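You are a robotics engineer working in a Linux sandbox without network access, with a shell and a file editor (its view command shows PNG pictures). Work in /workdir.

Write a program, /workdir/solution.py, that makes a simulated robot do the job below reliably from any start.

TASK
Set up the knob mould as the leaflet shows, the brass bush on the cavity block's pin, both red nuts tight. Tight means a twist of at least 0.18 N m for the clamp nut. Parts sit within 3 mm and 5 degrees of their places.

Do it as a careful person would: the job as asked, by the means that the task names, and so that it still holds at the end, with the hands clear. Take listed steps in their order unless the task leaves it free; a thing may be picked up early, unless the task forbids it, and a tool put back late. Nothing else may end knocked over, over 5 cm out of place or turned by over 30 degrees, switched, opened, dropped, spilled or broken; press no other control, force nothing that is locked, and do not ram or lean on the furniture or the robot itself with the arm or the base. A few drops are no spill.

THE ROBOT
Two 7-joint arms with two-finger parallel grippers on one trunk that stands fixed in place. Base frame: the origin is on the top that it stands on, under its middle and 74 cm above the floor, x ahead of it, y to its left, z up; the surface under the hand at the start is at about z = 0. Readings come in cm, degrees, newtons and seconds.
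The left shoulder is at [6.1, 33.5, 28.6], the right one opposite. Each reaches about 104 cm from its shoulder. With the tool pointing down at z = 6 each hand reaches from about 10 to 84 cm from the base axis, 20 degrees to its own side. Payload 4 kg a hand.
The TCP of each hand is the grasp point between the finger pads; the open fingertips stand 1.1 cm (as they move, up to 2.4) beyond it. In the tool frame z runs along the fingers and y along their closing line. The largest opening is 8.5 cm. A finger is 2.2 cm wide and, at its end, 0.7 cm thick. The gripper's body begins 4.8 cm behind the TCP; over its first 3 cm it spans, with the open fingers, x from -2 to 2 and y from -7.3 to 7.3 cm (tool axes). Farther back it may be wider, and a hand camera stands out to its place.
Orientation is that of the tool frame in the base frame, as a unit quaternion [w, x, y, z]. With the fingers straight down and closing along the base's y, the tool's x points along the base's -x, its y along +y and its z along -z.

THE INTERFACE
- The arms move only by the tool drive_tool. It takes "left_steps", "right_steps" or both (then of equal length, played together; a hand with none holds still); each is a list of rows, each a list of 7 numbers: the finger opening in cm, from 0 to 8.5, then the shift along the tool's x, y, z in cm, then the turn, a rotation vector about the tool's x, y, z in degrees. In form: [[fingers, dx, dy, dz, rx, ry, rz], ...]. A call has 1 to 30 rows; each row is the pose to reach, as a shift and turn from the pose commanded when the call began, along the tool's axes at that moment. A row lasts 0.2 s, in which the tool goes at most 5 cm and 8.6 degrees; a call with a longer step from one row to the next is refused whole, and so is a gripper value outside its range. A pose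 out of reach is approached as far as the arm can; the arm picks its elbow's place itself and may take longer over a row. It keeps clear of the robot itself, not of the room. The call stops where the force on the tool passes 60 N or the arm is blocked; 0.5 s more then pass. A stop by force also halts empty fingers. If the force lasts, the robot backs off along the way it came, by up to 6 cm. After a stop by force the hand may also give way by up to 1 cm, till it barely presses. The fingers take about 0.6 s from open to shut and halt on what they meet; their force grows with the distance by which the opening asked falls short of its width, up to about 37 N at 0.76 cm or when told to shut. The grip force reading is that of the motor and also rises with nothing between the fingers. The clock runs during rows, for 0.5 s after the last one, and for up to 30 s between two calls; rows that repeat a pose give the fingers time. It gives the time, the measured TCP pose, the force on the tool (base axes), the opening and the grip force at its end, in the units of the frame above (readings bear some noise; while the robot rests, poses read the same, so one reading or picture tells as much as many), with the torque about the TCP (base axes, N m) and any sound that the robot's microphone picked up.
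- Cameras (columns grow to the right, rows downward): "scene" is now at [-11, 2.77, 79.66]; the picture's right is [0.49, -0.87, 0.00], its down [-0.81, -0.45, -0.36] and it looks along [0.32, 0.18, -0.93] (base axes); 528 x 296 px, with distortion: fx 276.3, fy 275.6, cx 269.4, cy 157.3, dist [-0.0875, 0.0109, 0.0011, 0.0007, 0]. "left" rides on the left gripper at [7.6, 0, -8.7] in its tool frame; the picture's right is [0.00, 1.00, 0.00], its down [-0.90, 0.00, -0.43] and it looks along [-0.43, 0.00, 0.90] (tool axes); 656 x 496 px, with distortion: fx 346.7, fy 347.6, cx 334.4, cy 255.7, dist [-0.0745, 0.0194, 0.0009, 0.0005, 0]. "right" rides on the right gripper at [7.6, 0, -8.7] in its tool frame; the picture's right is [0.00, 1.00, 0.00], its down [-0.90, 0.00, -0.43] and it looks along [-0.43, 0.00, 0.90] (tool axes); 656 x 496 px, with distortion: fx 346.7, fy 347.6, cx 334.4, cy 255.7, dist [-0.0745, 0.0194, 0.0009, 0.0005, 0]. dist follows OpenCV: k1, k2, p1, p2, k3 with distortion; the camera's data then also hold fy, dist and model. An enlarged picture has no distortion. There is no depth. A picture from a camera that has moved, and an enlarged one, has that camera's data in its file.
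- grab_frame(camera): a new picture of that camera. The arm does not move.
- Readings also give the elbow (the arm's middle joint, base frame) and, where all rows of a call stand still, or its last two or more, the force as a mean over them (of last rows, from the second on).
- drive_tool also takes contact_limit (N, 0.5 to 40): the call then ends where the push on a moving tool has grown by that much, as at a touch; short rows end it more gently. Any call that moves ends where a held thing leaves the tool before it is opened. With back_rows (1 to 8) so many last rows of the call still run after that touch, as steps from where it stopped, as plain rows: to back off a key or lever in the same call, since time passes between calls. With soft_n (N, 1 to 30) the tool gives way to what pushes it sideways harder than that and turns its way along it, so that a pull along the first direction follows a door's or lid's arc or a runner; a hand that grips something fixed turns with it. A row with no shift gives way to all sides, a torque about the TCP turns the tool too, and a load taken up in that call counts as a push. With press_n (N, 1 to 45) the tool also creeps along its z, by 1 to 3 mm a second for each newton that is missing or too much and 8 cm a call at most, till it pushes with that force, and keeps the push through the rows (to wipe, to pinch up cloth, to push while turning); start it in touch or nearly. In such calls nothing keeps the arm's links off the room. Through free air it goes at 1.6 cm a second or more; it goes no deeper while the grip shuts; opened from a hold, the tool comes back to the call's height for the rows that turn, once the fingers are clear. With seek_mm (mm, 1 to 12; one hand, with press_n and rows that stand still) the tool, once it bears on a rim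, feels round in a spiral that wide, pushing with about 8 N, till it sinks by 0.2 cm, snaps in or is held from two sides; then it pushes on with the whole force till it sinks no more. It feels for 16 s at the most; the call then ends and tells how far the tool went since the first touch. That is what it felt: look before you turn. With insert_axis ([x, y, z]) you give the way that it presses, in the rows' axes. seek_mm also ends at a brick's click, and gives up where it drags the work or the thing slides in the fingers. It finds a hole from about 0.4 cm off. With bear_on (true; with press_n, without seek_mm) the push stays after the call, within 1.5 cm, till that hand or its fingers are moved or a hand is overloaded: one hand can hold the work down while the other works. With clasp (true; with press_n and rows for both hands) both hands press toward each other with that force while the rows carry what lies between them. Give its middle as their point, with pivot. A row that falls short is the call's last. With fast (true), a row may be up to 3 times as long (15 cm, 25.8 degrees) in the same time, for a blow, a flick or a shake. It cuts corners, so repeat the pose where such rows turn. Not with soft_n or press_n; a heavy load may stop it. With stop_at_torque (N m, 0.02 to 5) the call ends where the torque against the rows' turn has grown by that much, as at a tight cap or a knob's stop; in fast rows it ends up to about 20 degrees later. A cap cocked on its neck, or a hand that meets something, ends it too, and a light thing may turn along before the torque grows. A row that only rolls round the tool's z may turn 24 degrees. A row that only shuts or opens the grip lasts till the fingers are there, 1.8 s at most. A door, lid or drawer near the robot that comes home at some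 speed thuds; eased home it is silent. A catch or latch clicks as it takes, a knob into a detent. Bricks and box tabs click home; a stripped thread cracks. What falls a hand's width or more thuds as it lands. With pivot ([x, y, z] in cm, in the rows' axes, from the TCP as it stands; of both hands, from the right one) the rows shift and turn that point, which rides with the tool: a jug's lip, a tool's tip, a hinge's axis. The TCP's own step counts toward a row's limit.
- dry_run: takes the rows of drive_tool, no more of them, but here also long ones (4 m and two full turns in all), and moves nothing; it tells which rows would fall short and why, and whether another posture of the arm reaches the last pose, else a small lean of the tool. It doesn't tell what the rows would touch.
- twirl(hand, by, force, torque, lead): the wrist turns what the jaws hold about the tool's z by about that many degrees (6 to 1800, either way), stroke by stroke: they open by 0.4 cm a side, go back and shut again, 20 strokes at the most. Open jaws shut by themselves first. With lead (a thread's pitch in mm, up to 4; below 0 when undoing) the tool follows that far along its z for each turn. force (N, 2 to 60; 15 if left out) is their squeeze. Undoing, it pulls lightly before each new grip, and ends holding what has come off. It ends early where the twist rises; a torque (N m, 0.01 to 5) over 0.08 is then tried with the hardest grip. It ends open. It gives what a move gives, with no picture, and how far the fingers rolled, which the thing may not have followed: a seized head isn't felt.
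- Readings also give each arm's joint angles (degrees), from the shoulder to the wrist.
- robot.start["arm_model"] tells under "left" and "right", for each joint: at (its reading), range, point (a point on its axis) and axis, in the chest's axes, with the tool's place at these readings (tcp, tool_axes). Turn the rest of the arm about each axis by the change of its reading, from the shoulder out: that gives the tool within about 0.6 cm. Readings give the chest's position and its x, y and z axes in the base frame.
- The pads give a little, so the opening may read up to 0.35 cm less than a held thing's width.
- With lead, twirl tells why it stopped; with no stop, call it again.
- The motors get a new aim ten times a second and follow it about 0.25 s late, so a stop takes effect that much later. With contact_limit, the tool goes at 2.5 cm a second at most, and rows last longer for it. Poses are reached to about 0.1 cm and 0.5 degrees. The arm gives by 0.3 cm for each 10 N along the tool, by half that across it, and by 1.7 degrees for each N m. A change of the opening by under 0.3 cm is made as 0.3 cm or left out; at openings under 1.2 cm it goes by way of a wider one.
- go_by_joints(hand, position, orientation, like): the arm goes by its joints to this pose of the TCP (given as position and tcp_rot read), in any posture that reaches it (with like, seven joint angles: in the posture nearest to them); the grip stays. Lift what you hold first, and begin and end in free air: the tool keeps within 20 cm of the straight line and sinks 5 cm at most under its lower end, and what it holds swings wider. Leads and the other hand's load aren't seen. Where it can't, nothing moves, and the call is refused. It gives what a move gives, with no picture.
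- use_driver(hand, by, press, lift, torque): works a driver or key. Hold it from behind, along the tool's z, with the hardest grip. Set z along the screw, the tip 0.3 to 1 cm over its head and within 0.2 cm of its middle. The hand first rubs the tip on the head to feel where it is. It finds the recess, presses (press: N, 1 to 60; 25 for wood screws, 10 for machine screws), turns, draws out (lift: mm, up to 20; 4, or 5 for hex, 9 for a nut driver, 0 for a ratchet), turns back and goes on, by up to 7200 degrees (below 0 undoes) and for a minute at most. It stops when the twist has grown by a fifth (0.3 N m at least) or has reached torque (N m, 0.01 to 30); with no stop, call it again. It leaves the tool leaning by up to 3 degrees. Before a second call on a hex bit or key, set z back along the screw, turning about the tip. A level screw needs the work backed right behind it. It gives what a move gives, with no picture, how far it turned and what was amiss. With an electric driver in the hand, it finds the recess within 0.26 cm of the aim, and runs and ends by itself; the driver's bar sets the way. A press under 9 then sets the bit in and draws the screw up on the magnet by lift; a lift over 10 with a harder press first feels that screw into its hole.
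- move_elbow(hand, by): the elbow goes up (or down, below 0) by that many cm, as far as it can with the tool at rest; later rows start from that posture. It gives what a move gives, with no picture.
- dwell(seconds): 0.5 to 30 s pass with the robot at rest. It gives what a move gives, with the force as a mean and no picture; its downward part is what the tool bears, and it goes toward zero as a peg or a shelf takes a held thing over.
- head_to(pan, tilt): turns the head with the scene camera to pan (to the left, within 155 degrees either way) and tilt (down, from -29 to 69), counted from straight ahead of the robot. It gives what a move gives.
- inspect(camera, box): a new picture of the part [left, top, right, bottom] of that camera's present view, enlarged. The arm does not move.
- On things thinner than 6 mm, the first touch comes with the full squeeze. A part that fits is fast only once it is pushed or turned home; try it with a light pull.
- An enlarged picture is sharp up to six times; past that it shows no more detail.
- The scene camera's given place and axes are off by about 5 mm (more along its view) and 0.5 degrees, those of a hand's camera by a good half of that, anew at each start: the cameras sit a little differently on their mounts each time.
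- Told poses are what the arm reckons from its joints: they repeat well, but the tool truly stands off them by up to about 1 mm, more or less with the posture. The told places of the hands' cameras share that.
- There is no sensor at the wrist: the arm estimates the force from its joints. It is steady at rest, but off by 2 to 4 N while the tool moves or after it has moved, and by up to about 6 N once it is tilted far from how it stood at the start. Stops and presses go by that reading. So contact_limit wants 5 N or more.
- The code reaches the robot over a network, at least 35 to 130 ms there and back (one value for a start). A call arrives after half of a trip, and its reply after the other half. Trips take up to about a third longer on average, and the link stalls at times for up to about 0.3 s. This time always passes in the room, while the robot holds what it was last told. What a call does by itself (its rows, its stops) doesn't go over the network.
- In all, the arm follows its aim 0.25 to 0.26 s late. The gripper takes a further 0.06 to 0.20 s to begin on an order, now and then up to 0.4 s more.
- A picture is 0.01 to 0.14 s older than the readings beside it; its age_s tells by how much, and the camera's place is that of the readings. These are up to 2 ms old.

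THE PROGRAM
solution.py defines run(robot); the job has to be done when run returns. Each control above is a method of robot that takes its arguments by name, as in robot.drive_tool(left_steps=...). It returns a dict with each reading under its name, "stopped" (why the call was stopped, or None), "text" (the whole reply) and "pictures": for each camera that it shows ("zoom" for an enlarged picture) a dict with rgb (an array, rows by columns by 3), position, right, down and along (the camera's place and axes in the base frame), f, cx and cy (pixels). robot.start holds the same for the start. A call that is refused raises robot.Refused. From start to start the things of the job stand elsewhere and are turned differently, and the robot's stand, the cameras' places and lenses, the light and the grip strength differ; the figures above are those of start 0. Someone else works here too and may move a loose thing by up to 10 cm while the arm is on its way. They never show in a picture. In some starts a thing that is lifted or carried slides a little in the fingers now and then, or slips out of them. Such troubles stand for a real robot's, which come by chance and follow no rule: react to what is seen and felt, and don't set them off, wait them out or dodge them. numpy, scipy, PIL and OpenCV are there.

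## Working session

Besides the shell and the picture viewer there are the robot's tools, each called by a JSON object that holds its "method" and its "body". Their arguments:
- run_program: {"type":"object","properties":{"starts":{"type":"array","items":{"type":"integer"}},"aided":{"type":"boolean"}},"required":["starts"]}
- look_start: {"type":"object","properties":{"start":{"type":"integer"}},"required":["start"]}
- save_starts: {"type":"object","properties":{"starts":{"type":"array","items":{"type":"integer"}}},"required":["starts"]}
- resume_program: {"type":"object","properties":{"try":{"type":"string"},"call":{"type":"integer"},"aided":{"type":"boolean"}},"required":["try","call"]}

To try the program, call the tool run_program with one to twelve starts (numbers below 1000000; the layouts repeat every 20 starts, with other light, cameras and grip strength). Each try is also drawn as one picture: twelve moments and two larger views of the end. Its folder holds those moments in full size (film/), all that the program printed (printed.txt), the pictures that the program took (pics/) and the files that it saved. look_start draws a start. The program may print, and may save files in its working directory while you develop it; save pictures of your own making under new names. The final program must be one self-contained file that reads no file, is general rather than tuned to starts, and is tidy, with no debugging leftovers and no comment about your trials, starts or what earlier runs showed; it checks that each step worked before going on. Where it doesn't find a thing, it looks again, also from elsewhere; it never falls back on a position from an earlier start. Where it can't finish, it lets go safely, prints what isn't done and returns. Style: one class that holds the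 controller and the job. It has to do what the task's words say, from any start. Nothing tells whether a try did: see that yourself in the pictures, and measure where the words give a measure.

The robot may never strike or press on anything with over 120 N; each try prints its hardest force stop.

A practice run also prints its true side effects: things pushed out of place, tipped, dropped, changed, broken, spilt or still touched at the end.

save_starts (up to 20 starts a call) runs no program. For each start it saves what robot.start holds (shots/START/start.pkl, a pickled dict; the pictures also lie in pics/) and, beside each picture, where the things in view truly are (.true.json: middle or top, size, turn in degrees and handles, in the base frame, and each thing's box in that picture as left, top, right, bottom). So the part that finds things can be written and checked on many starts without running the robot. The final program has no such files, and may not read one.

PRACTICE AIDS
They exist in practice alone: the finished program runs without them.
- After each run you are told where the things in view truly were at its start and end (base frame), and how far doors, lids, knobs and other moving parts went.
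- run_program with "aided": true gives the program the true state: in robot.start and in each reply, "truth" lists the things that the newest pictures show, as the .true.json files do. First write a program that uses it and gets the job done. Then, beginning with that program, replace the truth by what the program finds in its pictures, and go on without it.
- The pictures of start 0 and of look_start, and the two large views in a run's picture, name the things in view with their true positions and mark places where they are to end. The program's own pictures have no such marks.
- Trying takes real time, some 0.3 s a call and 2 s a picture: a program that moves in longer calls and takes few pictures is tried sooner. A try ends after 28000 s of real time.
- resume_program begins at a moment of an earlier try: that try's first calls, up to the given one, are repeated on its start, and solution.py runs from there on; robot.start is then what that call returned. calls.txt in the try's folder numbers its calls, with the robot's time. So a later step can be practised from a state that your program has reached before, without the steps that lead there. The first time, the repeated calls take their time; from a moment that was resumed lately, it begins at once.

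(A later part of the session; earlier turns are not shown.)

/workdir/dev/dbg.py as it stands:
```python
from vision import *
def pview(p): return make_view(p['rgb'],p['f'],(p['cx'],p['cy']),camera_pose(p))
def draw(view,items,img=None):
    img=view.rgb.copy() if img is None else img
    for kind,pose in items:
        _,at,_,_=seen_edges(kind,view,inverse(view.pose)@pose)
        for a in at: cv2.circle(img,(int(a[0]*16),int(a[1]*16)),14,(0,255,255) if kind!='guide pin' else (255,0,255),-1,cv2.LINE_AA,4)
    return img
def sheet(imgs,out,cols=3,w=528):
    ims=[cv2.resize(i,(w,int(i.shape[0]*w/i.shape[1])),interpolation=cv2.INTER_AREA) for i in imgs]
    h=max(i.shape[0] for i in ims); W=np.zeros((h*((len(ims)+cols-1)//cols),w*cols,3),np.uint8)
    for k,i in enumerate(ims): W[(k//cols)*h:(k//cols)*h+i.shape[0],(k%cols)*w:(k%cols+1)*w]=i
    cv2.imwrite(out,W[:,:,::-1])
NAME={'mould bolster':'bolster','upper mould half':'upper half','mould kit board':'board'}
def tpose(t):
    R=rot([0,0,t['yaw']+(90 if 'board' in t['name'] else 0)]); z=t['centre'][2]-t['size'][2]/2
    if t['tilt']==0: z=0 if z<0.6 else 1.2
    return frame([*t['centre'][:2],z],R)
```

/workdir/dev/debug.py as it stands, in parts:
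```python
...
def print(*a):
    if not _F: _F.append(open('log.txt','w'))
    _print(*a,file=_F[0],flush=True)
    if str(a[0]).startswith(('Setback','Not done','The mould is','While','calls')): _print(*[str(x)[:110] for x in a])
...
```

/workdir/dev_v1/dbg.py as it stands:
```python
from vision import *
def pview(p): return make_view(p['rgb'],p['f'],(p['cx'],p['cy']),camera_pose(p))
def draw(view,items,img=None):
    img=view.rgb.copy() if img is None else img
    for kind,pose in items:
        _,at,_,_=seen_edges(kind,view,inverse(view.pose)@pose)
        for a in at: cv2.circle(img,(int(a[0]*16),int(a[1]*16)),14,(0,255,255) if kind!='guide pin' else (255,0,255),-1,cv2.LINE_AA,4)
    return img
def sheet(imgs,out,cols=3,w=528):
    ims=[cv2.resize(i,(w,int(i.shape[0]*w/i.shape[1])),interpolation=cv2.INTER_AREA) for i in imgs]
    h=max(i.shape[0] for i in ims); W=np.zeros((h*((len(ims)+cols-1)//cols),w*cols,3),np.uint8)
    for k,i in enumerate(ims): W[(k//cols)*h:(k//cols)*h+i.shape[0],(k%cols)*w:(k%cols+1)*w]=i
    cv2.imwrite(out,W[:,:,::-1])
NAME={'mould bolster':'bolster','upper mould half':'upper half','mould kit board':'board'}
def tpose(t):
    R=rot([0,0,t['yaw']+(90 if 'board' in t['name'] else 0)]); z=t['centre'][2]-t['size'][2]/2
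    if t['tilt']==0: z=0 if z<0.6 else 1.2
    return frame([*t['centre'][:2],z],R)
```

```bash
cd /workdir; ls runs/016_start8 | head -8; for s in 6 3; do echo == $s; grep -v ' dry:' runs/016_start$s/log.txt | cut -c1-170; done
```

```text
calls.txt
film
film.png
log.txt
o020_see.jpg
o023_see.jpg
o026_see.jpg
o029_see.jpg
== 6
  #15 survey bo[30.2, 11.1]/1.00/t0 up[38.2, 38.3]/0.89/t0 ca[18.0, 20.2]/0.85/t0 sp[36.0, -10.4]/0.88/t0 cl[40.2, 13.8]/0.94/t0 cl[39.6, 24.5]/0.93/t0 br[24.1, -6.9]/0.9
  #20 t28 r see bolster 0.89 at [28.98 10.94  5.02] tilt 0.2 ERR [-0.42 -0.06  0.42] tilt 0
  #23 t32 r see bolster 0.88 at [29.32 11.58  5.02] tilt 0.2 ERR [-0.08  0.58  0.42] tilt 0
  #26 t36 r see bolster 0.82 at [29.94 11.19  5.03] tilt 0.3 ERR [0.54 0.19 0.43] tilt 0
  #29 t40 r see bolster 0.83 at [29.59 10.57  5.01] tilt 0.3 ERR [ 0.19 -0.43  0.41] tilt 0
  #29 t40 r cal True [-0.02  0.22  0.59 -0.17  0.06 -0.05] 0.008
  #34 t44 r see guide pin 0.84 at [19.05 -4.44  1.94] tilt 0.1 ERR [ 0.05  0.06 -0.06] tilt 0
  #38 t46 r see guide pin 0.84 at [19.04 -4.43  1.94] tilt 0.2 ERR [ 0.04  0.07 -0.06] tilt 0
  #42 t51 r grip guide pin 0.96 0
  #44 t53 r load guide pin 0.69 d [-0.   -0.09  0.03] 0.5deg ERR [ 0.08  0.06 -0.14] tilt 0
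  #47 t57 r see bolster 0.87 at [29.45 11.05  4.6 ] tilt 0.0 ERR [0.05 0.05 0.  ] tilt 0
  #48 t57 r load guide pin 0.44 d [0.   0.07 0.06] 0.4deg ERR [-0.04  0.06 -0.17] tilt 1
  #50 t58 r load guide pin 0.71 d [-0.    0.07 -0.  ] 0.1deg ERR [ 0.09 -0.03 -0.1 ] tilt 1
  #52 t62 r in guide pin -0.09 [0.4, -0.2, 1.1]
  #56 t65 r see bolster 0.89 at [29.44 11.06  4.6 ] tilt 0.0 ERR [0.04 0.06 0.  ] tilt 0
  #56 t65 r seat guide pin 0.74 local [-0.01 -0.01  0.  ] 0.4deg ERR [ 0.04  0.06 -0.06] tilt 0
The guide pin is in place.
  #61 t69 r see guide pin 0.83 at [22.75  7.55  3.14] tilt 0.1 ERR [ 0.05  0.05 -0.06] tilt 0
  #65 t71 r see guide pin 0.85 at [22.74  7.54  3.14] tilt 0.1 ERR [ 0.04  0.04 -0.06] tilt 0
  #69 t76 r grip guide pin 1.01 0
  #71 t77 r load guide pin 0.81 d [ 0.   -0.03  0.11] 0.4deg ERR [-0.03  0.08 -0.11] tilt 0
  #74 t80 r see bolster 0.87 at [29.46 11.06  4.6 ] tilt 0.0 ERR [0.06 0.06 0.  ] tilt 0
  #75 t80 r load guide pin 0.80 d [ 0.    0.04 -0.02] 0.1deg ERR [-0.01  0.05 -0.2 ] tilt 0
  #77 t81 r load guide pin 0.72 d [ 0.    0.   -0.04] 0.1deg ERR [ 0.05 -0.01 -0.14] tilt 0
  #79 t85 r in guide pin -0.05 [-0.3, 1.3, 1.8]
  #83 t88 r see bolster 0.86 at [29.45 11.05  4.6 ] tilt 0.0 ERR [0.05 0.05 0.  ] tilt 0
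  #83 t88 r seat guide pin 0.78 local [ 0.01  0.01 -0.01] 0.5deg ERR [ 0.04  0.04 -0.07] tilt 0
The guide pin is in place.
  #88 t92 r see cavity block 0.81 at [17.21 20.13  1.37] tilt 0.1 ERR [ 0.01  0.03 -0.13] tilt 0
  #92 t94 r see cavity block 0.81 at [17.19 20.11  1.37] tilt 0.1 ERR [-0.01  0.01 -0.13] tilt 0
  #96 t100 r grip cavity block 4.01 0
  #98 t101 r load cavity block 0.74 d [ 0. -0.  0.] 0.2deg ERR [ 0.01  0.01 -0.14] tilt 0
  #101 t104 r see bolster 0.91 at [29.43 11.04  4.6 ] tilt 0.0 ERR [0.03 0.04 0.  ] tilt 0
  #102 t104 r load cavity block 0.79 d [ 0.    0.05 -0.08] 0.0deg ERR [ 0.05  0.02 -0.17] tilt 0
  #104 t105 r load cavity block 0.79 d [0.   0.01 0.04] 0.0deg ERR [ 0.11  0.02 -0.19] tilt 0
  #106 t109 r in cavity block -0.06 [1.1, 1.3, -0.4]
  #110 t112 r see bolster 0.92 at [29.43 11.06  4.6 ] tilt 0.0 ERR [0.03 0.06 0.  ] tilt 0
  #110 t112 r seat cavity block 0.78 local [-0.   -0.01 -0.07] 0.4deg ERR [ 0.03  0.06 -0.1 ] tilt 0
The cavity block is in place.
  #115 t116 r see brass bush 0.92 at [23.36 -6.94  1.95] tilt 0.1 ERR [ 0.06  0.06 -0.05] tilt 0
  #119 t118 r see brass bush 0.96 at [23.34 -6.96  1.95] tilt 0.2 ERR [ 0.04  0.04 -0.05] tilt 0
  #123 t123 r grip brass bush 1.61 0
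  #125 t124 r load brass bush 0.96 d [-0.    0.05  0.01] 0.1deg ERR [0.05 0.06 0.02] tilt 0
  #128 t127 r see bolster 0.92 at [29.46 11.04  4.6 ] tilt 0.0 ERR [0.06 0.04 0.  ] tilt 0
  #129 t127 r load brass bush 0.91 d [-0.    0.02 -0.07] 0.0deg ERR [0.05 0.12 0.03] tilt 0
  #131 t128 r load brass bush 0.95 d [-0.   -0.04  0.04] 0.1deg ERR [-0.01  0.06  0.06] tilt 0
  #133 t132 r in brass bush 0.03 [0.5, 0.3, 1.2]
  #137 t136 r see bolster 0.91 at [29.46 11.05  4.6 ] tilt 0.0 ERR [0.06 0.05 0.  ] tilt 0
  #137 t136 r seat brass bush 0.97 local [0.   0.02 0.  ] 1.3deg ERR [ 0.06  0.05 -0.04] tilt 0
The brass bush is in place.
  #145 t146 l see bolster 0.84 at [29.54 11.08  4.53] tilt 0.3 ERR [ 0.14  0.08 -0.07] tilt 0
  #148 t149 l see bolster 0.87 at [29.26 11.09  4.5 ] tilt 0.5 ERR [-0.14  0.09 -0.1 ] tilt 0
  #151 t153 l see bolster 0.77 at [29.21 10.8   4.52] tilt 0.3 ERR [-0.19 -0.2  -0.08] tilt 0
  #154 t157 l see bolster 0.86 at [29.53 10.78  4.55] tilt 0.4 ERR [ 0.13 -0.22 -0.05] tilt 0
  #154 t157 l cal True [-0.15 -0.05 -0.13  0.19  0.05  0.03] 0.011
  #158 t162 l see upper half 0.88 at [37.41 38.01  2.63] tilt 0.0 ERR [ 0.01 -0.09  0.03] tilt 0
  #162 t163 l see upper half 0.88 at [37.39 38.03  2.66] tilt 0.0 ERR [-0.01 -0.07  0.06] tilt 0
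  #166 t169 l grip upper half 5.59 0
  #168 t170 l load upper half 0.88 d [0.03 0.06 0.03] 0.1deg ERR [ 0.03 -0.1  -0.02] tilt 0
  #171 t174 l see bolster 0.85 at [29.41 10.94  4.6 ] tilt 0.0 ERR [ 0.01 -0.06 -0.  ] tilt 0
  #174 t176 l load upper half 0.87 d [ 0.05 -0.05  0.05] 0.1deg ERR [-0.04 -0.05 -0.04] tilt 0
  #176 t177 l load upper half 0.88 d [-0.01  0.02 -0.03] 0.1deg ERR [-0.01 -0.05  0.03] tilt 0
  #179 t184 l in upper half 0.0 [-1.0, 0.3, -3.9]
  #182 t186 l see bolster 0.87 at [29.39 10.97  4.6 ] tilt 0.0 ERR [-0.01 -0.03 -0.  ] tilt 0
  #182 t186 l seat upper half 0.78 local [ 0.    0.02 -0.04] 0.8deg ERR [-0.11 -0.03 -0.04] tilt 0
The upper half is in place.
  #187 t190 l see sprue bush 0.96 at [ 35.17 -10.56   2.16] tilt 0.3 ERR [-0.03 -0.06 -0.04] tilt 0
  #191 t192 l see sprue bush 0.04 at [37.27 -8.84  2.7 ] tilt 90.1 ERR [9.27 5.06 0.5 ] tilt 0
Setback: the sprue bush is not where it was seen.
  #206 survey cl[29.4, 11.0]/1.00/t0 sp[27.0, -14.4]/0.88/t0 cl[39.5, 13.8]/0.94/t0 cl[38.9, 24.4]/0.93/t0
  #210 t207 l see closed mould 0.86 at [29.39 10.93  4.6 ] tilt 0.0 ERR [-0.01 -0.07 -0.  ] tilt 0
  #211 t207 l see closed mould 0.85 at [29.39 10.94  4.6 ] tilt 0.0 ERR [-0.01 -0.06 -0.  ] tilt 0
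  #211 t207 l seat sprue bush 0.18 local [ 0.    0.   -0.22] 0.1deg ERR [ 2.49 25.34  3.93] tilt 0
  #214 t211 l see closed mould 0.78 at [29.4  10.92  4.6 ] tilt 0.0 ERR [-0.   -0.08 -0.  ] tilt 0
  #214 t211 l seat sprue bush 0.18 local [-0.  -0.  -0.2] 0.0deg ERR [ 2.5  25.32  3.94] tilt 0
  #218 t217 l see closed mould 0.83 at [29.42 10.92  4.6 ] tilt 0.0 ERR [ 0.02 -0.08 -0.  ] tilt 0
  #218 t217 l seat sprue bush 0.19 local [ 0.   -0.   -0.23] 0.0deg ERR [ 2.52 25.32  3.92] tilt 0
  #223 t221 l see sprue bush 0.96 at [ 26.86 -14.47   2.15] tilt 0.1 ERR [-0.04 -0.07 -0.05] tilt 0
  #227 t223 l see sprue bush 0.96 at [ 26.82 -14.46   2.15] tilt 0.2 ERR [-0.08 -0.06 -0.05] tilt 0
  #231 t228 l grip sprue bush 2.93 0
  #233 t229 l load sprue bush 0.96 d [-0.   -0.04 -0.01] 0.1deg ERR [-0.12 -0.08  0.06] tilt 0
  #236 t232 l see closed mould 0.86 at [29.39 10.92  4.6 ] tilt 0.0 ERR [-0.01 -0.08 -0.  ] tilt 0
  #237 t232 l load sprue bush 0.96 d [-0.    0.06  0.02] 0.1deg ERR [-0.08 -0.09 -0.06] tilt 0
  #239 t233 l load sprue bush 0.93 d [-0.   -0.01 -0.05] 0.1deg ERR [-0.07 -0.09  0.1 ] tilt 1
  #241 t236 l in sprue bush 0.41 [-0.6, -0.3, -4.5]
  #242 t239 l push sprue bush -0.14 [-5.6, 3.1, 21.9]
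  #247 t243 l see closed mould 0.87 at [29.4  10.96  4.6 ] tilt 0.0 ERR [ 0.   -0.04 -0.  ] tilt 0
  #247 t243 l seat sprue bush 0.97 local [ 0.01  0.02 -0.05] 1.0deg ERR [-0.09 -0.04 -0.1 ] tilt 0
The sprue bush is in place.
  #252 t247 l see clamp nut 0.64 at [39.39 13.62  1.9 ] tilt 0.1 ERR [-0.01 -0.08  0.  ] tilt 0
  #256 t249 l see clamp nut 0.65 at [39.36 13.64  1.9 ] tilt 0.3 ERR [-0.04 -0.06  0.  ] tilt 0
  #260 t254 l grip clamp nut 2.71 0
  #262 t255 l load clamp nut 0.60 d [-0.    0.03 -0.  ] 1.8deg ERR [-0.08 -0.11  0.02] tilt 0
  #265 t257 l see closed mould 0.83 at [29.42 10.93  4.6 ] tilt 0.0 ERR [ 0.02 -0.07  0.  ] tilt 0
  #266 t257 l load clamp nut 0.55 d [-0.   -0.06 -0.03] 0.9deg ERR [-0.06 -0.1   0.05] tilt 2
  #268 t258 l load clamp nut 0.55 d [-0.    0.05  0.06] 1.0deg ERR [-0.07 -0.02 -0.01] tilt 1
  #270 t262 l in clamp nut 0.7 [-0.7, 0.6, -0.5]
  #274 t265 l see closed mould 0.81 at [29.42 10.91  4.61] tilt 0.0 ERR [ 0.02 -0.09  0.01] tilt 0
  #274 t265 l seat clamp nut 0.76 local [-0.   -0.    0.73] 0.4deg ERR [ 0.03 -0.09 -0.06] tilt 0
  #279 t332 l twirl [29.38 16.54  9.57] ['fingers rolled: 890.0', 'strokes: 6']
  #280 t404 l twirl [29.36 16.58  9.4 ] ['fingers rolled: 900.0', 'strokes: 6']
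   #281 stopped: the twist at the wrist rose to the torque asked for
  #281 t452 l twirl [29.32 16.55  9.25] ['fingers rolled: 373.0', 'strokes: 5', 'stopped: the twist at the wrist rose to the torque asked for']
  #285 t455 l see closed mould 0.85 at [29.37 10.94  4.61] tilt 0.0 ERR [-0.03 -0.06  0.01] tilt 0
  #285 t455 l seat clamp nut 0.76 local [-0.   -0.   -0.02] 0.3deg ERR [-0.04 -0.06 -0.01] tilt 0
The clamp nut is in place.
  #290 t458 l see clamp nut 0.64 at [38.8  24.23  1.9 ] tilt 0.3 ERR [-0.   -0.07  0.  ] tilt 0
  #294 t460 l see clamp nut 0.65 at [38.76 24.26  1.9 ] tilt 0.3 ERR [-0.04 -0.04  0.  ] tilt 0
  #298 t465 l grip clamp nut 2.69 0
  #300 t466 l load clamp nut 0.54 d [0.   0.01 0.05] 0.5deg ERR [-0.06 -0.03 -0.01] tilt 0
  #303 t469 l see closed mould 0.91 at [29.41 10.91  4.61] tilt 0.0 ERR [ 0.01 -0.09  0.01] tilt 0
  #304 t469 l load clamp nut 0.52 d [ 0.   -0.02 -0.02] 0.0deg ERR [-0.05 -0.04 -0.01] tilt 1
  #306 t470 l load clamp nut 0.50 d [0.   0.07 0.02] 3.8deg ERR [ 0.01 -0.01 -0.06] tilt 0
  #308 t474 l in clamp nut 0.69 [-0.5, 0.4, 1.1]
  #312 t477 l see closed mould 0.85 at [29.4  10.9   4.61] tilt 0.0 ERR [-0.   -0.1   0.01] tilt 0
  #312 t477 l seat clamp nut 0.72 local [-0.   -0.    0.75] 0.3deg ERR [-0.   -0.1  -0.04] tilt 0
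  #317 t543 l twirl [29.37  5.33  9.56] ['fingers rolled: 870.0', 'strokes: 6']
  #318 t615 l twirl [29.37  5.4   9.38] ['fingers rolled: 900.0', 'strokes: 6']
   #319 stopped: the twist at the wrist rose to the torque asked for
  #319 t665 l twirl [29.35  5.39  9.2 ] ['fingers rolled: 398.0', 'strokes: 5', 'stopped: the twist at the wrist rose to the torque asked for']
  #323 t668 l see closed mould 0.84 at [29.37 10.91  4.61] tilt 0.0 ERR [-0.03 -0.09  0.01] tilt 0
  #323 t668 l seat clamp nut 0.73 local [-0.   -0.    0.01] 0.3deg ERR [-0.04 -0.09  0.02] tilt 0
The clamp nut is in place.
The mould is set up.
calls 327 pics 90 cpu 32
== 3
  #15 survey bo[19.8, 8.1]/1.00/t0 up[30.4, 26.3]/0.80/t1 ca[13.8, -15.1]/0.80/t0 sp[22.4, -28.3]/0.90/t0 cl[28.3, -11.2]/0.95/t0 cl[34.2, 10.3]/0.94/t0 br[9.4, -13.9]/0.
  #21 t28 r see bolster 0.85 at [20.29  8.12  4.49] tilt 0.5 ERR [ 0.09 -0.08 -0.11] tilt 0
  #24 t32 r see bolster 0.86 at [20.26  8.4   4.54] tilt 0.5 ERR [ 0.06  0.2  -0.06] tilt 0
  #27 t36 r see bolster 0.85 at [19.87  8.34  4.54] tilt 0.5 ERR [-0.33  0.14 -0.06] tilt 0
  #30 t40 r see bolster 0.86 at [19.96  8.01  4.54] tilt 0.4 ERR [-0.24 -0.19 -0.06] tilt 0
  #30 t40 r cal True [ 0.05  0.19  0.02 -0.11  0.25  0.06] 0.013
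  #35 t46 r see guide pin 0.88 at [11.11  6.61  1.94] tilt 0.1 ERR [-0.09  0.01 -0.06] tilt 0
  #39 t47 r see guide pin 0.89 at [11.1   6.6   1.94] tilt 0.2 ERR [-0.1  -0.   -0.06] tilt 0
  #43 t53 r grip guide pin 1.01 0
  #45 t54 r load guide pin 0.76 d [ 0.   -0.    0.08] 0.2deg ERR [-0.04  0.   -0.12] tilt 0
  #48 t58 r see bolster 0.87 at [20.06  8.23  4.6 ] tilt 0.0 ERR [-0.14  0.03 -0.  ] tilt 0
  #49 t58 r load guide pin 0.77 d [-0.   -0.05 -0.16] 0.2deg ERR [-0.1   0.02  0.02] tilt 0
  #51 t60 r load guide pin 0.73 d [-0.   -0.01 -0.05] 0.2deg ERR [-0.03  0.08  0.01] tilt 0
  #53 t63 r in guide pin 1.04 [0.8, -0.5, -0.1]
  #54 t66 r push guide pin -0.2 [0.4, -3.7, 22.1]
  #55 t66 r load guide pin 0.00 d [ 0.   -0.02  0.54] 18.1deg ERR [-0.05  0.1  -0.8 ] tilt 1
  #60 t71 r see bolster 0.89 at [20.07  8.23  4.6 ] tilt 0.0 ERR [-0.13  0.03 -0.  ] tilt 0
  #60 t71 r seat guide pin 0.73 local [-0.01 -0.    0.05] 0.2deg ERR [-0.14  0.07 -0.01] tilt 0
The guide pin is in place.
  #65 t74 r see guide pin 0.82 at [10.9  12.16  1.94] tilt 0.2 ERR [-0.1  -0.04 -0.06] tilt 0
  #69 t76 r see guide pin 0.82 at [10.87 12.19  1.94] tilt 0.3 ERR [-0.13 -0.01 -0.06] tilt 0
  #73 t81 r grip guide pin 1.01 0
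  #75 t83 r load guide pin 0.75 d [ 0.   -0.03  0.02] 0.2deg ERR [-0.07 -0.04 -0.04] tilt 0
  #78 t85 r see bolster 0.87 at [20.08  8.24  4.6 ] tilt 0.0 ERR [-0.12  0.04 -0.  ] tilt 0
  #79 t85 r load guide pin 0.67 d [-0.   -0.05 -0.01] 0.1deg ERR [-0.12  0.03 -0.05] tilt 0
  #81 t86 r load guide pin 0.66 d [-0.    0.03 -0.07] 0.3deg ERR [-0.11  0.04 -0.03] tilt 1
  #83 t90 r in guide pin 0.07 [-0.1, -1.2, 2.1]
  #87 t93 r see bolster 0.85 at [20.07  8.23  4.6 ] tilt 0.0 ERR [-0.13  0.03 -0.  ] tilt 0
  #87 t93 r seat guide pin 0.79 local [-0.    0.    0.04] 0.1deg ERR [-0.11 -0.   -0.02] tilt 0
The guide pin is in place.
  #94 t103 l see bolster 0.88 at [20.47  7.93  5.01] tilt 0.2 ERR [ 0.27 -0.27  0.41] tilt 0
  #97 t107 l see bolster 0.88 at [20.51  8.35  4.98] tilt 0.6 ERR [0.31 0.15 0.38] tilt 0
  #100 t111 l see bolster 0.84 at [20.07  8.4   4.99] tilt 0.2 ERR [-0.13  0.2   0.39] tilt 0
  #103 t114 l see bolster 0.90 at [20.04  8.    5.02] tilt 0.3 ERR [-0.16 -0.2   0.42] tilt 0
  #103 t114 l cal True [ 0.18 -0.31  0.25  0.25  0.   -0.06] 0.012
  #107 t120 l see cavity block 0.80 at [ 14.35 -14.98   2.58] tilt 0.2 ERR [ 0.05  0.02 -0.12] tilt 0
  #111 t122 l see cavity block 0.80 at [ 14.32 -14.96   2.57] tilt 0.1 ERR [ 0.02  0.04 -0.13] tilt 0
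  #115 t128 l grip cavity block 4.0 0
  #117 t130 l load cavity block 0.77 d [ 0.   -0.02 -0.07] 0.1deg ERR [ 0.07  0.08 -0.1 ] tilt 0
  #120 t132 l see bolster 0.88 at [20.27  8.2   4.6 ] tilt 0.0 ERR [ 0.07 -0.    0.  ] tilt 0
  #121 t132 l load cavity block 0.77 d [ 0.   -0.05  0.02] 0.2deg ERR [ 0.06  0.02 -0.06] tilt 0
  #123 t134 l load cavity block 0.71 d [ 0.    0.04 -0.  ] 0.1deg ERR [ 0.06  0.01 -0.16] tilt 0
  #125 t138 l in cavity block -0.03 [0.4, 1.1, -0.3]
  #129 t141 l see bolster 0.87 at [20.28  8.17  4.6 ] tilt 0.0 ERR [ 0.08 -0.03  0.  ] tilt 0
  #129 t141 l seat cavity block 0.75 local [-0.    0.   -0.02] 0.2deg ERR [ 0.08 -0.03 -0.05] tilt 0
The cavity block is in place.
  #134 t145 l see brass bush 0.94 at [  9.93 -13.84   0.75] tilt 0.2 ERR [ 0.03 -0.04 -0.05] tilt 0
  #138 t147 l see brass bush 0.90 at [  9.91 -13.84   0.75] tilt 0.3 ERR [ 0.01 -0.04 -0.05] tilt 0
  #142 t151 l grip brass bush 1.6 0
  #144 t153 l load brass bush 0.82 d [-0.   -0.02 -0.05] 0.1deg ERR [ 0.09 -0.04  0.04] tilt 0
  #147 t156 l see bolster 0.88 at [20.3   8.16  4.6 ] tilt 0.0 ERR [ 0.1  -0.04  0.  ] tilt 0
  #148 t156 l load brass bush 0.88 d [ 0.   -0.02  0.04] 0.5deg ERR [0.14 0.01 0.05] tilt 0
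  #150 t157 l load brass bush 0.84 d [-0.    0.02 -0.18] 0.6deg ERR [ 0.1  -0.11  0.16] tilt 1
  #152 t161 l in brass bush 0.22 [-0.7, 0.2, 1.2]
  #153 t163 l push brass bush 0.21 [-1.3, -0.6, 1.7]
  #157 t166 l see bolster 0.87 at [20.28  8.15  4.6 ] tilt 0.0 ERR [ 0.08 -0.05  0.  ] tilt 0
  #157 t166 l seat brass bush 0.97 local [-0.    0.    0.03] 0.3deg ERR [ 0.08 -0.05 -0.01] tilt 0
The brass bush is in place.
  #166 t178 r see upper half 0.90 at [29.97 26.21  2.62] tilt 0.1 ERR [-0.13  0.01  0.02] tilt 0
  #170 t180 r see upper half 0.90 at [30.02 26.2   2.62] tilt 0.1 ERR [-0.08 -0.    0.02] tilt 0
  #174 t186 r grip upper half 5.6 0
  #176 t188 r load upper half 0.86 d [-0.06 -0.07  0.02] 0.1deg ERR [-0.08  0.04 -0.  ] tilt 0
  #179 t191 r see bolster 0.89 at [20.05  8.21  4.6 ] tilt 0.0 ERR [-0.15  0.01 -0.  ] tilt 0
  #182 t193 r load upper half 0.89 d [0.06 0.03 0.  ] 0.1deg ERR [-0.12 -0.04 -0.  ] tilt 0
  #184 t194 r load upper half 0.90 d [-0.04 -0.02 -0.01] 0.0deg ERR [-0.04  0.05  0.03] tilt 0
  #187 t201 r in upper half 0.05 [-1.7, -0.7, -2.8]
  #190 t204 r see bolster 0.90 at [20.07  8.21  4.6 ] tilt 0.0 ERR [-0.13  0.01 -0.  ] tilt 0
  #190 t204 r seat upper half 0.87 local [ 0.   -0.03  0.03] 1.1deg ERR [-0.03  0.01  0.03] tilt 0
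The upper half is in place.
  #199 t217 l see sprue bush 0.98 at [ 23.08 -28.1    2.15] tilt 0.2 ERR [ 0.08  0.   -0.05] tilt 0
  #203 t220 l see sprue bush 0.98 at [ 23.09 -28.08   2.16] tilt 0.3 ERR [ 0.09  0.02 -0.04] tilt 0
  #207 t224 l grip sprue bush 2.95 0
  #209 t226 l load sprue bush 0.96 d [ 0.   -0.07  0.01] 0.3deg ERR [ 0.1   0.04 -0.08] tilt 0
  #212 t229 l see closed mould 0.86 at [20.23  8.18  4.6 ] tilt 0.0 ERR [ 0.03 -0.02 -0.  ] tilt 0
  #213 t229 l load sprue bush 0.92 d [-0.    0.05 -0.01] 0.2deg ERR [ 0.03 -0.05 -0.06] tilt 0
  #215 t230 l load sprue bush 0.90 d [ 0.   -0.01  0.  ] 0.1deg ERR [ 0.1   0.06 -0.06] tilt 0
  #217 t234 l in sprue bush 0.55 [-0.5, 0.6, 1.1]
  #218 t237 l push sprue bush -0.15 [0.5, -0.3, 1.3]
  #219 t237 l load sprue bush 0.87 d [-0.   -0.02 -0.29] 1.9deg ERR [ 0.05 -0.06 -0.01] tilt 2
  #223 t240 l see closed mould 0.89 at [20.27  8.18  4.6 ] tilt 0.0 ERR [ 0.07 -0.02  0.  ] tilt 0
  #223 t240 l seat sprue bush 0.95 local [0.01 0.   0.06] 0.7deg ERR [ 0.07 -0.02 -0.08] tilt 2
The sprue bush is in place.
  #228 t244 l see clamp nut 0.64 at [ 28.89 -10.98   1.9 ] tilt 0.2 ERR [0.09 0.02 0.  ] tilt 0
  #232 t246 l see clamp nut 0.63 at [ 28.89 -11.     1.9 ] tilt 0.2 ERR [ 0.09 -0.    0.  ] tilt 0
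  #236 t251 l grip clamp nut 2.72 0
  #238 t252 l load clamp nut 0.52 d [ 0.   -0.02  0.02] 0.4deg ERR [ 0.12 -0.02 -0.02] tilt 0
  #241 t255 l see closed mould 0.76 at [20.26  8.16  4.6 ] tilt 0.0 ERR [ 0.06 -0.04  0.  ] tilt 0
  #242 t255 l load clamp nut 0.54 d [ 0.   -0.03 -0.01] 0.0deg ERR [ 0.13  0.   -0.07] tilt 0
  #244 t257 l load clamp nut 0.52 d [-0.    0.05 -0.06] 1.2deg ERR [ 0.1  -0.05 -0.02] tilt 1
  #246 t260 l in clamp nut 0.77 [0.4, -0.4, -0.1]
  #250 t263 l see closed mould 0.76 at [20.27  8.18  4.6 ] tilt 0.0 ERR [ 0.07 -0.02  0.  ] tilt 0
  #250 t263 l seat clamp nut 0.75 local [0.   0.   0.78] 0.4deg ERR [ 0.09 -0.   -0.02] tilt 0
  #255 t330 l twirl [21.13 13.64  9.68] ['stops so far: 1, the hardest at 60 N', 'fingers rolled: 880.0', 'strokes: 6']
  #256 t390 l twirl [21.15 13.65  9.52] ['stops so far: 1, the hardest at 60 N', 'fingers rolled: 730.0', 'strokes: 5']
   #257 stopped: the twist at the wrist rose to the torque asked for
  #257 t453 l twirl [21.22 13.72  9.3 ] ['stops so far: 1, the hardest at 60 N', 'fingers rolled: 553.0', 'strokes: 6', 'stopped: the twist at the wrist rose to the torqu
  #261 t456 l see closed mould 0.80 at [20.29  8.18  4.61] tilt 0.0 ERR [ 0.09 -0.02  0.01] tilt 0
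  #261 t456 l seat clamp nut 0.78 local [-0.    0.    0.05] 0.1deg ERR [0.11 0.   0.06] tilt 0
The clamp nut is in place.
  #266 t460 l see clamp nut 0.65 at [34.61 10.5   1.9 ] tilt 0.2 ERR [ 0.11 -0.    0.  ] tilt 0
  #270 t462 l see clamp nut 0.65 at [34.65 10.48  1.9 ] tilt 0.3 ERR [ 0.15 -0.02  0.  ] tilt 0
  #274 t466 l grip clamp nut 2.72 0
  #276 t468 l load clamp nut 0.53 d [-0.   -0.    0.04] 1.0deg ERR [ 0.11 -0.04 -0.02] tilt 1
  #279 t470 l see closed mould 0.84 at [20.27  8.16  4.61] tilt 0.0 ERR [ 0.07 -0.04  0.01] tilt 0
  #280 t470 l load clamp nut 0.52 d [-0.   -0.02 -0.05] 0.8deg ERR [ 0.03 -0.02 -0.03] tilt 1
  #282 t472 l load clamp nut 0.50 d [-0.    0.02 -0.  ] 0.3deg ERR [ 0.09 -0.06  0.03] tilt 2
  #284 t475 l in clamp nut 0.77 [0.0, 0.4, 0.8]
  #288 t478 l see closed mould 0.84 at [20.26  8.14  4.61] tilt 0.0 ERR [ 0.06 -0.06  0.01] tilt 0
  #288 t478 l seat clamp nut 0.71 local [0.   0.   0.81] 0.3deg ERR [ 0.01 -0.08  0.01] tilt 0
  #293 t544 l twirl [19.31  2.66  9.66] ['stops so far: 1, the hardest at 60 N', 'fingers rolled: 870.0', 'strokes: 6']
  #294 t616 l twirl [19.3   2.62  9.37] ['stops so far: 1, the hardest at 60 N', 'fingers rolled: 900.0', 'strokes: 6']
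   #295 stopped: the twist at the wrist rose to the torque asked for
  #295 t665 l twirl [19.27  2.58  9.3 ] ['stops so far: 1, the hardest at 60 N', 'fingers rolled: 373.0', 'strokes: 5', 'stopped: the twist at the wrist rose to the torqu
  #299 t669 l see closed mould 0.83 at [20.21  8.14  4.6 ] tilt 0.0 ERR [ 0.01 -0.06  0.  ] tilt 0
  #299 t669 l seat clamp nut 0.72 local [0.   0.   0.05] 0.2deg ERR [ 0.04 -0.08  0.06] tilt 0
The clamp nut is in place.
The mould is set up.
calls 302 pics 77 cpu 28
```

```bash
cd /workdir; grep -v ' dry:' runs/016_start8/log.txt | grep -E 'load|in |push|Setback|stopped|survey|grip|seat' | cut -c1-190 | head -70; sed -n '216,220p' runs/016_start3/calls.txt | cut -c1-300
```

```text
  #15 survey bo[28.1, -0.3]/1.00/t0 up[42.8, 14.1]/0.76/t0 ca[22.4, -11.8]/0.85/t0 sp[23.5, -30.2]/0.95/t0 cl[31.6, 13.6]/0.95/t0 cl[37.9, 26.0]/0.94/t0 br[21.0, -4.0]/0.87/t0 gu[21.8, 15.7]
  #34 t41 r see guide pin 0.82 at [22.27 15.6   3.14] tilt 0.2 ERR [-0.13 -0.1  -0.06] tilt 0
  #38 t42 r see guide pin 0.82 at [22.25 15.65  3.14] tilt 0.3 ERR [-0.15 -0.05 -0.06] tilt 0
  #42 t47 r grip guide pin 0.96 0
  #44 t48 r load guide pin 0.85 d [0.   0.   0.02] 0.4deg ERR [-0.1  -0.04 -0.02] tilt 1
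  #48 t52 r load guide pin 0.77 d [ 0.   -0.07  0.09] 0.3deg ERR [-0.13 -0.05 -0.21] tilt 0
  #50 t54 r load guide pin 0.83 d [ 0.   -0.01  0.04] 0.0deg ERR [-0.18 -0.07 -0.26] tilt 0
  #52 t57 r in guide pin -0.15 [-0.4, -0.8, 7.1]
  #57 t62 r seat guide pin 0.83 local [-0.01 -0.    0.01] 0.3deg ERR [-0.07 -0.05 -0.05] tilt 0
The guide pin is in place.
  #62 t65 r see guide pin 0.77 at [17.67 15.9   1.94] tilt 1.1 ERR [-0.03  0.   -0.06] tilt 0
  #66 t67 r see guide pin 0.80 at [17.67 15.92  1.95] tilt 1.2 ERR [-0.03  0.02 -0.05] tilt 0
  #70 t72 r grip guide pin 0.99 0
  #72 t73 r load guide pin 0.75 d [-0.   -0.04 -0.08] 0.3deg ERR [-0.01 -0.05  0.03] tilt 0
  #76 t76 r load guide pin 0.81 d [ 0.   -0.02  0.01] 0.2deg ERR [-0.06  0.05  0.01] tilt 1
  #78 t77 r load guide pin 0.68 d [ 0.    0.02 -0.02] 0.1deg ERR [-0.01 -0.02  0.03] tilt 0
  #80 t81 r in guide pin 0.07 [0.9, -1.3, -2.0]
  #84 t84 r seat guide pin 0.78 local [-0.02 -0.02  0.04] 0.7deg ERR [-0.01  0.03 -0.02] tilt 0
The guide pin is in place.
  #114 t120 l grip cavity block 3.97 0
  #116 t122 l load cavity block 0.78 d [ 0.   -0.06 -0.04] 0.1deg ERR [ 0.15  0.   -0.07] tilt 0
  #120 t124 l load cavity block 0.78 d [0.   0.01 0.02] 0.0deg ERR [ 0.16  0.11 -0.14] tilt 0
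  #122 t126 l load cavity block 0.80 d [ 0.    0.   -0.04] 0.1deg ERR [ 0.15  0.01 -0.15] tilt 0
  #124 t129 l in cavity block 0.02 [-1.3, 1.7, 4.3]
   #125 stopped: stopped in row 1 (left hand): the force on the tool passed its limit at 60 N (the readings are from after the stop); the commanded pose is now the measured one
  #128 t132 l seat cavity block 0.76 local [ 0.   -0.02 -0.04] 0.8deg ERR [ 0.17  0.03 -0.07] tilt 0
The cavity block is in place.
  #141 t144 l grip brass bush 1.6 0
  #143 t145 l load brass bush 0.89 d [-0.   -0.04 -0.01] 0.1deg ERR [ 0.04 -0.03 -0.01] tilt 0
  #147 t147 l load brass bush 0.86 d [-0.   -0.03 -0.02] 0.2deg ERR [ 0.16  0.03 -0.  ] tilt 1
  #149 t149 l load brass bush 0.81 d [-0.   -0.03  0.01] 0.1deg ERR [ 0.14 -0.02  0.01] tilt 0
  #151 t153 l in brass bush 0.06 [1.5, 1.5, 0.2]
  #155 t156 l seat brass bush 0.96 local [ 0.01 -0.01  0.05] 1.2deg ERR [ 0.13  0.04 -0.  ] tilt 0
The brass bush is in place.
  #168 t167 l grip upper half 5.6 0
  #170 t168 l load upper half 0.82 d [-0.05 -0.05  0.02] 0.1deg ERR [ 0.1   0.03 -0.01] tilt 0
  #176 t174 l load upper half 0.85 d [-0.06 -0.01 -0.02] 0.2deg ERR [ 0.11 -0.04  0.04] tilt 0
  #178 t175 l load upper half 0.86 d [-0.01 -0.    0.02] 0.0deg ERR [0.09 0.01 0.05] tilt 0
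  #181 t182 l in upper half 0.01 [0.5, 1.2, -3.5]
  #184 t184 l seat upper half 0.79 local [ 0.    0.02 -0.05] 0.8deg ERR [ 0.05  0.02 -0.05] tilt 0
The upper half is in place.
  #197 t196 l grip sprue bush 2.94 20
  #199 t197 l load sprue bush 0.94 d [ 0.   -0.03  0.07] 0.0deg ERR [ 0.08  0.03 -0.1 ] tilt 0
  #203 t200 l load sprue bush 0.86 d [ 0.   -0.01 -0.01] 0.1deg ERR [ 0.17 -0.01 -0.1 ] tilt 0
  #205 t202 l load sprue bush 0.87 d [-0.   -0.04 -0.07] 0.1deg ERR [ 0.14  0.02 -0.07] tilt 0
  #207 t205 l in sprue bush 0.38 [-0.1, 1.9, -4.7]
  #208 t207 l push sprue bush 0.21 [-0.2, 1.8, -0.7]
  #214 t212 l seat sprue bush 0.96 local [0.01 0.01 0.17] 0.9deg ERR [ 0.09  0.14 -0.18] tilt 0
  #223 t222 l seat sprue bush 0.97 local [ 0.01  0.02 -0.14] 1.1deg ERR [ 0.07  0.12 -0.19] tilt 0
The sprue bush is in place.
  #236 t233 l grip clamp nut 2.72 0
  #238 t234 l load clamp nut 0.49 d [-0.   -0.04 -0.02] 0.3deg ERR [ 0.09 -0.03  0.01] tilt 0
  #242 t236 l load clamp nut 0.54 d [0.   0.02 0.04] 3.7deg ERR [ 0.09 -0.05 -0.01] tilt 1
  #244 t237 l load clamp nut 0.54 d [ 0.   -0.02  0.01] 1.1deg ERR [ 0.18  0.04 -0.04] tilt 3
  #246 t241 l in clamp nut 0.73 [1.5, 1.8, 1.1]
  #250 t244 l seat clamp nut 0.76 local [-0.   -0.    0.79] 0.2deg ERR [ 0.15 -0.01 -0.01] tilt 0
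   #257 stopped: the twist at the wrist rose to the torque asked for
  #257 t442 l twirl [28.81  5.24  9.01] ['stops so far: 1, the hardest at 60 N', 'fingers rolled: 399.0', 'strokes: 6', 'stopped: the twist at the wrist rose to the torque asked for']
  #261 t445 l seat clamp nut 0.81 local [-0.    0.    0.05] 0.2deg ERR [0.17 0.04 0.06] tilt 0
The clamp nut is in place.
  #274 t455 l grip clamp nut 2.72 0
  #276 t456 l load clamp nut 0.45 d [-0.   -0.05 -0.11] 4.6deg ERR [ 0.19 -0.06  0.1 ] tilt 0
   #278 stopped: stopped in row 12 (left hand): the held thing left the tool; the commanded pose is now the measured one
Setback: the left arm was stopped: stopped in row 12 (left hand): the held thing left the tool; the commanded pose is now the measured one.
  #292 survey cl[28.8, -0.4]/1.00/t0
  #299 t476 l seat clamp nut 0.02 local [-0.    0.    0.33] 0.1deg ERR [-1.23 -1.57  0.34] tilt 0
  #302 t480 l seat clamp nut 0.05 local [ 0.   -0.    1.93] 0.1deg ERR [-1.24 -1.59  1.94] tilt 0
  #306 t485 l seat clamp nut 0.14 local [0.   0.   1.62] 0.1deg ERR [-1.25 -1.57  1.63] tilt 0
Setback: the clamp nut is nowhere to be seen.
  #384 survey cl[28.8, -0.4]/1.00/t0
216 231.5 s drive_tool
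217 233.5 s drive_tool
218 236.7 s drive_tool
219 236.8 s inspect
220 238.1 s drive_tool
```

View /workdir/runs/016_start8/film.png

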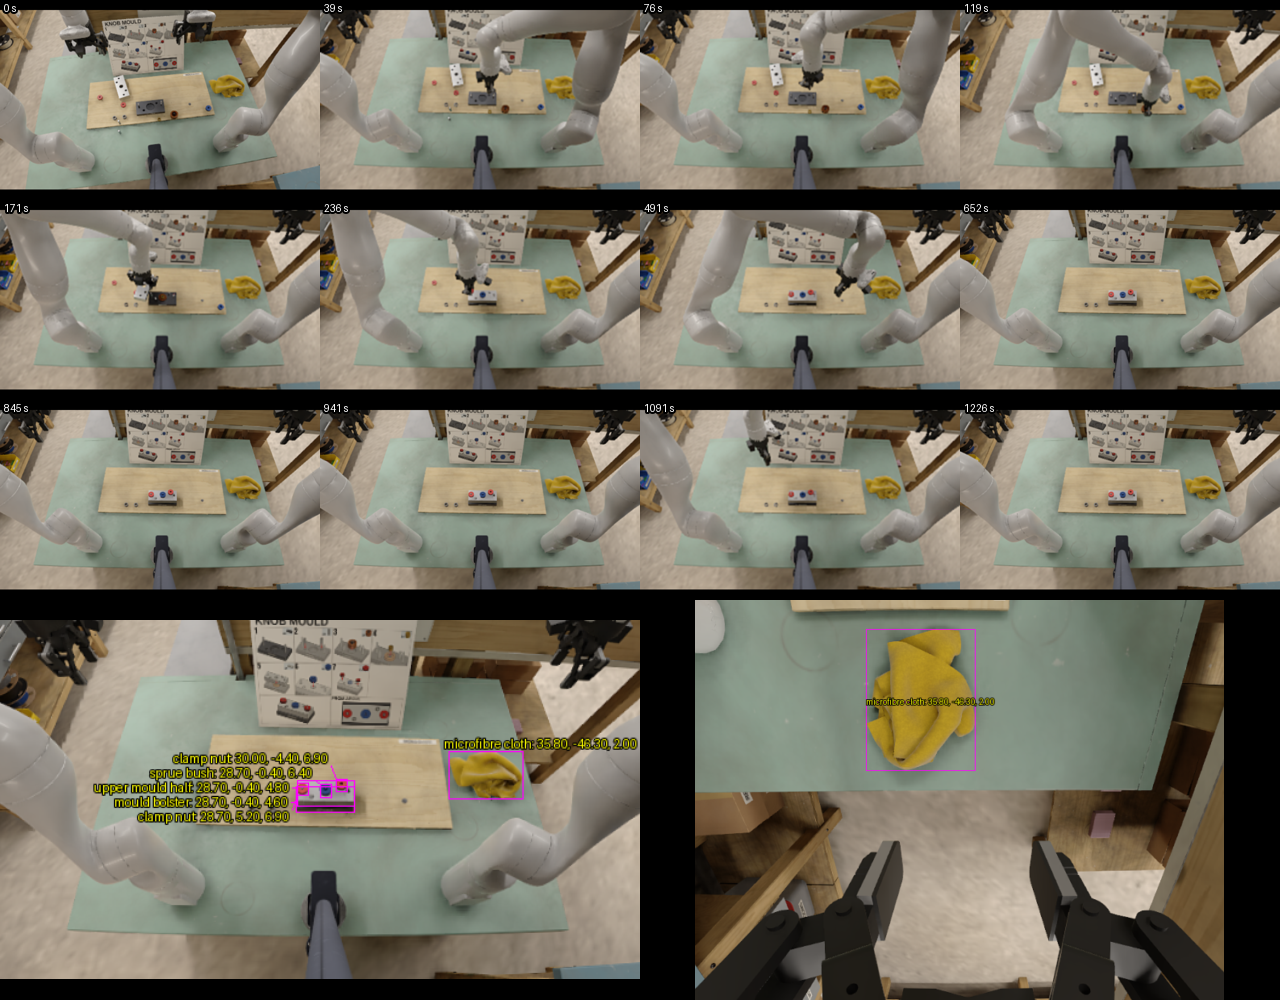

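```bash
cd /workdir; cat dev/ov.py; ls runs/016_start8/pics | sed -n '1,3p'; ls runs/016_start8/ | sed -n '20,40p' | tr '\n' ' '; python3 dev/ov.py 016 8 119 120 122 128 276 299
```

```text
import sys,glob,cv2
sys.path.insert(0,'/workdir/dev')
from dbg import sheet
d=glob.glob('/workdir/runs/%s*'%sys.argv[1])[0]
ims=[]
for n in sys.argv[2:]:
    for f in sorted(glob.glob('%s/o%s*.jpg'%(d,n if '_' in n else '%03d_'%int(n)))):
        i=cv2.imread(f)[:,:,::-1].copy(); s=min(440/i.shape[1],360/i.shape[0]); i=cv2.resize(i,None,fx=s,fy=s,interpolation=cv2.INTER_AREA)
        i=cv2.copyMakeBorder(i,0,360-i.shape[0],0,440-i.shape[1],cv2.BORDER_CONSTANT); cv2.putText(i,f.split('/')[-1][:-4],(3,16),0,.55,(255,255,0),2); ims.append(i)
sheet(ims,'/workdir/m0.png',min(3,len(ims)),440)
000_left.json
000_left.png
000_right.json
o075_see.jpg o076_load.jpg o078_load.jpg o084_seat.jpg o084_see.jpg o092_see.jpg o095_see.jpg o098_see.jpg o101_see.jpg o106_see.jpg o110_see.jpg o116_load.jpg o119_see.jpg o120_load.jpg o122_load.jpg o128_seat.jpg o128_see.jpg o133_see.jpg o137_see.jpg o143_load.jpg o146_see.jpg 
```

View /workdir/m0.png

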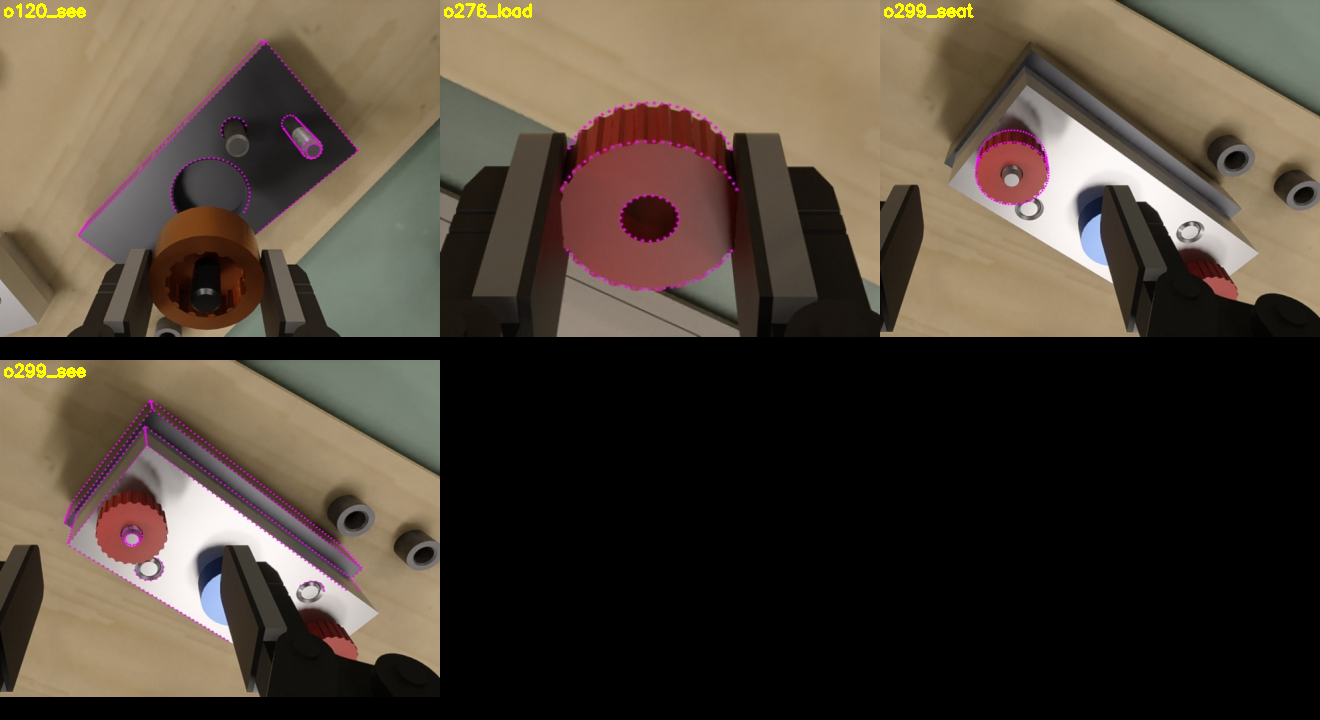

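```bash
cd /workdir; python3 dev/ov.py 016_start8 119 122 128_see 276 299_see
```

```text
(no output)
```

View /workdir/m0.png

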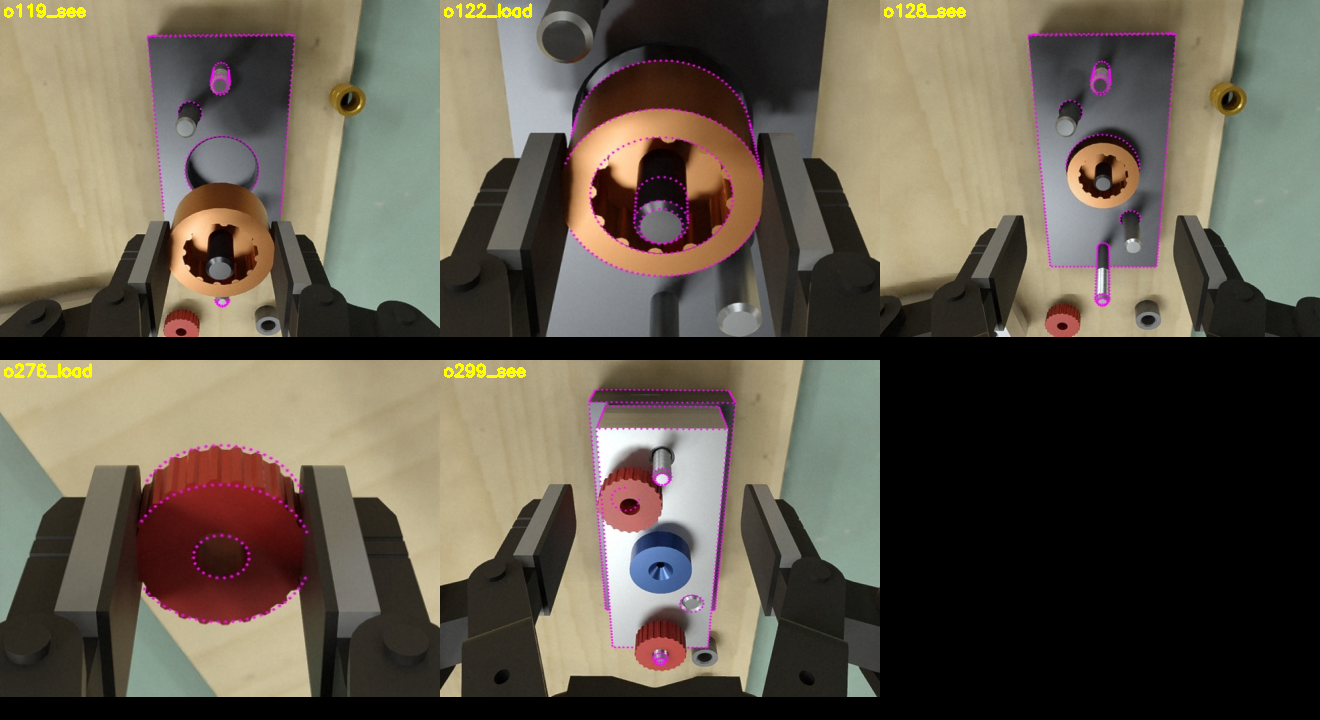

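```bash
cd /workdir; cat > solution.py <<'EOF'
def run(robot):
    def d(tag,rows,**k):
        r=robot.drive_tool(left_steps=rows,**k)
        print(tag,r['t'],r['left_position'],r['left_ft_force'],r['left_gripper_width'],(r['stopped'] or '')[:150]); return r
    print(robot.start['left_position'])
    down=lambda n,s=.233:[[0,0,0,s*(i+1),0,0,0] for i in range(n)]
    d('feel',down(9),contact_limit=10)
    d('still',[[0,0,0,0,0,0,0]]*3)
    d('open',[[5.2,0,0,0,0,0,0]])
    d('open',[[5.2,0,0,0,0,0,0]])
    d('up',[[5.2,0,0,-.6,0,0,0]]*2)
    d('shut',[[0,0,0,0,0,0,0]])
    d('up',[[0,0,0,-.8,0,0,0]]*2)
    d('feel',down(7),contact_limit=10)
    d('back',[[0,0,0,-.2,0,0,0]]*2)
    d('open',[[5.2,0,0,0,0,0,0]])
    d('shut',[[0,0,0,0,0,0,0]])
    d('up',[[0,0,0,-.8,0,0,0]]*2)
    d('push',down(14,.2),contact_limit=30)
    d('still',[[0,0,0,0,0,0,0]]*3)
    d('open',[[5.2,0,0,0,0,0,0]])
    d('up',[[5.2,0,0,-4,0,0,0]]*2)
    d('shut',[[0,0,0,-1,0,0,0]]*2)
    d('press',[[0,0,0,0,0,0,0]]*25,press_n=25)
    d('still',[[0,0,0,0,0,0,0]]*3)
    d('back',[[0,0,0,-.5,0,0,0]]*3)
    d('back',[[0,0,0,-4,0,0,0]]*3)
EOF
```

```text
(no output)
```

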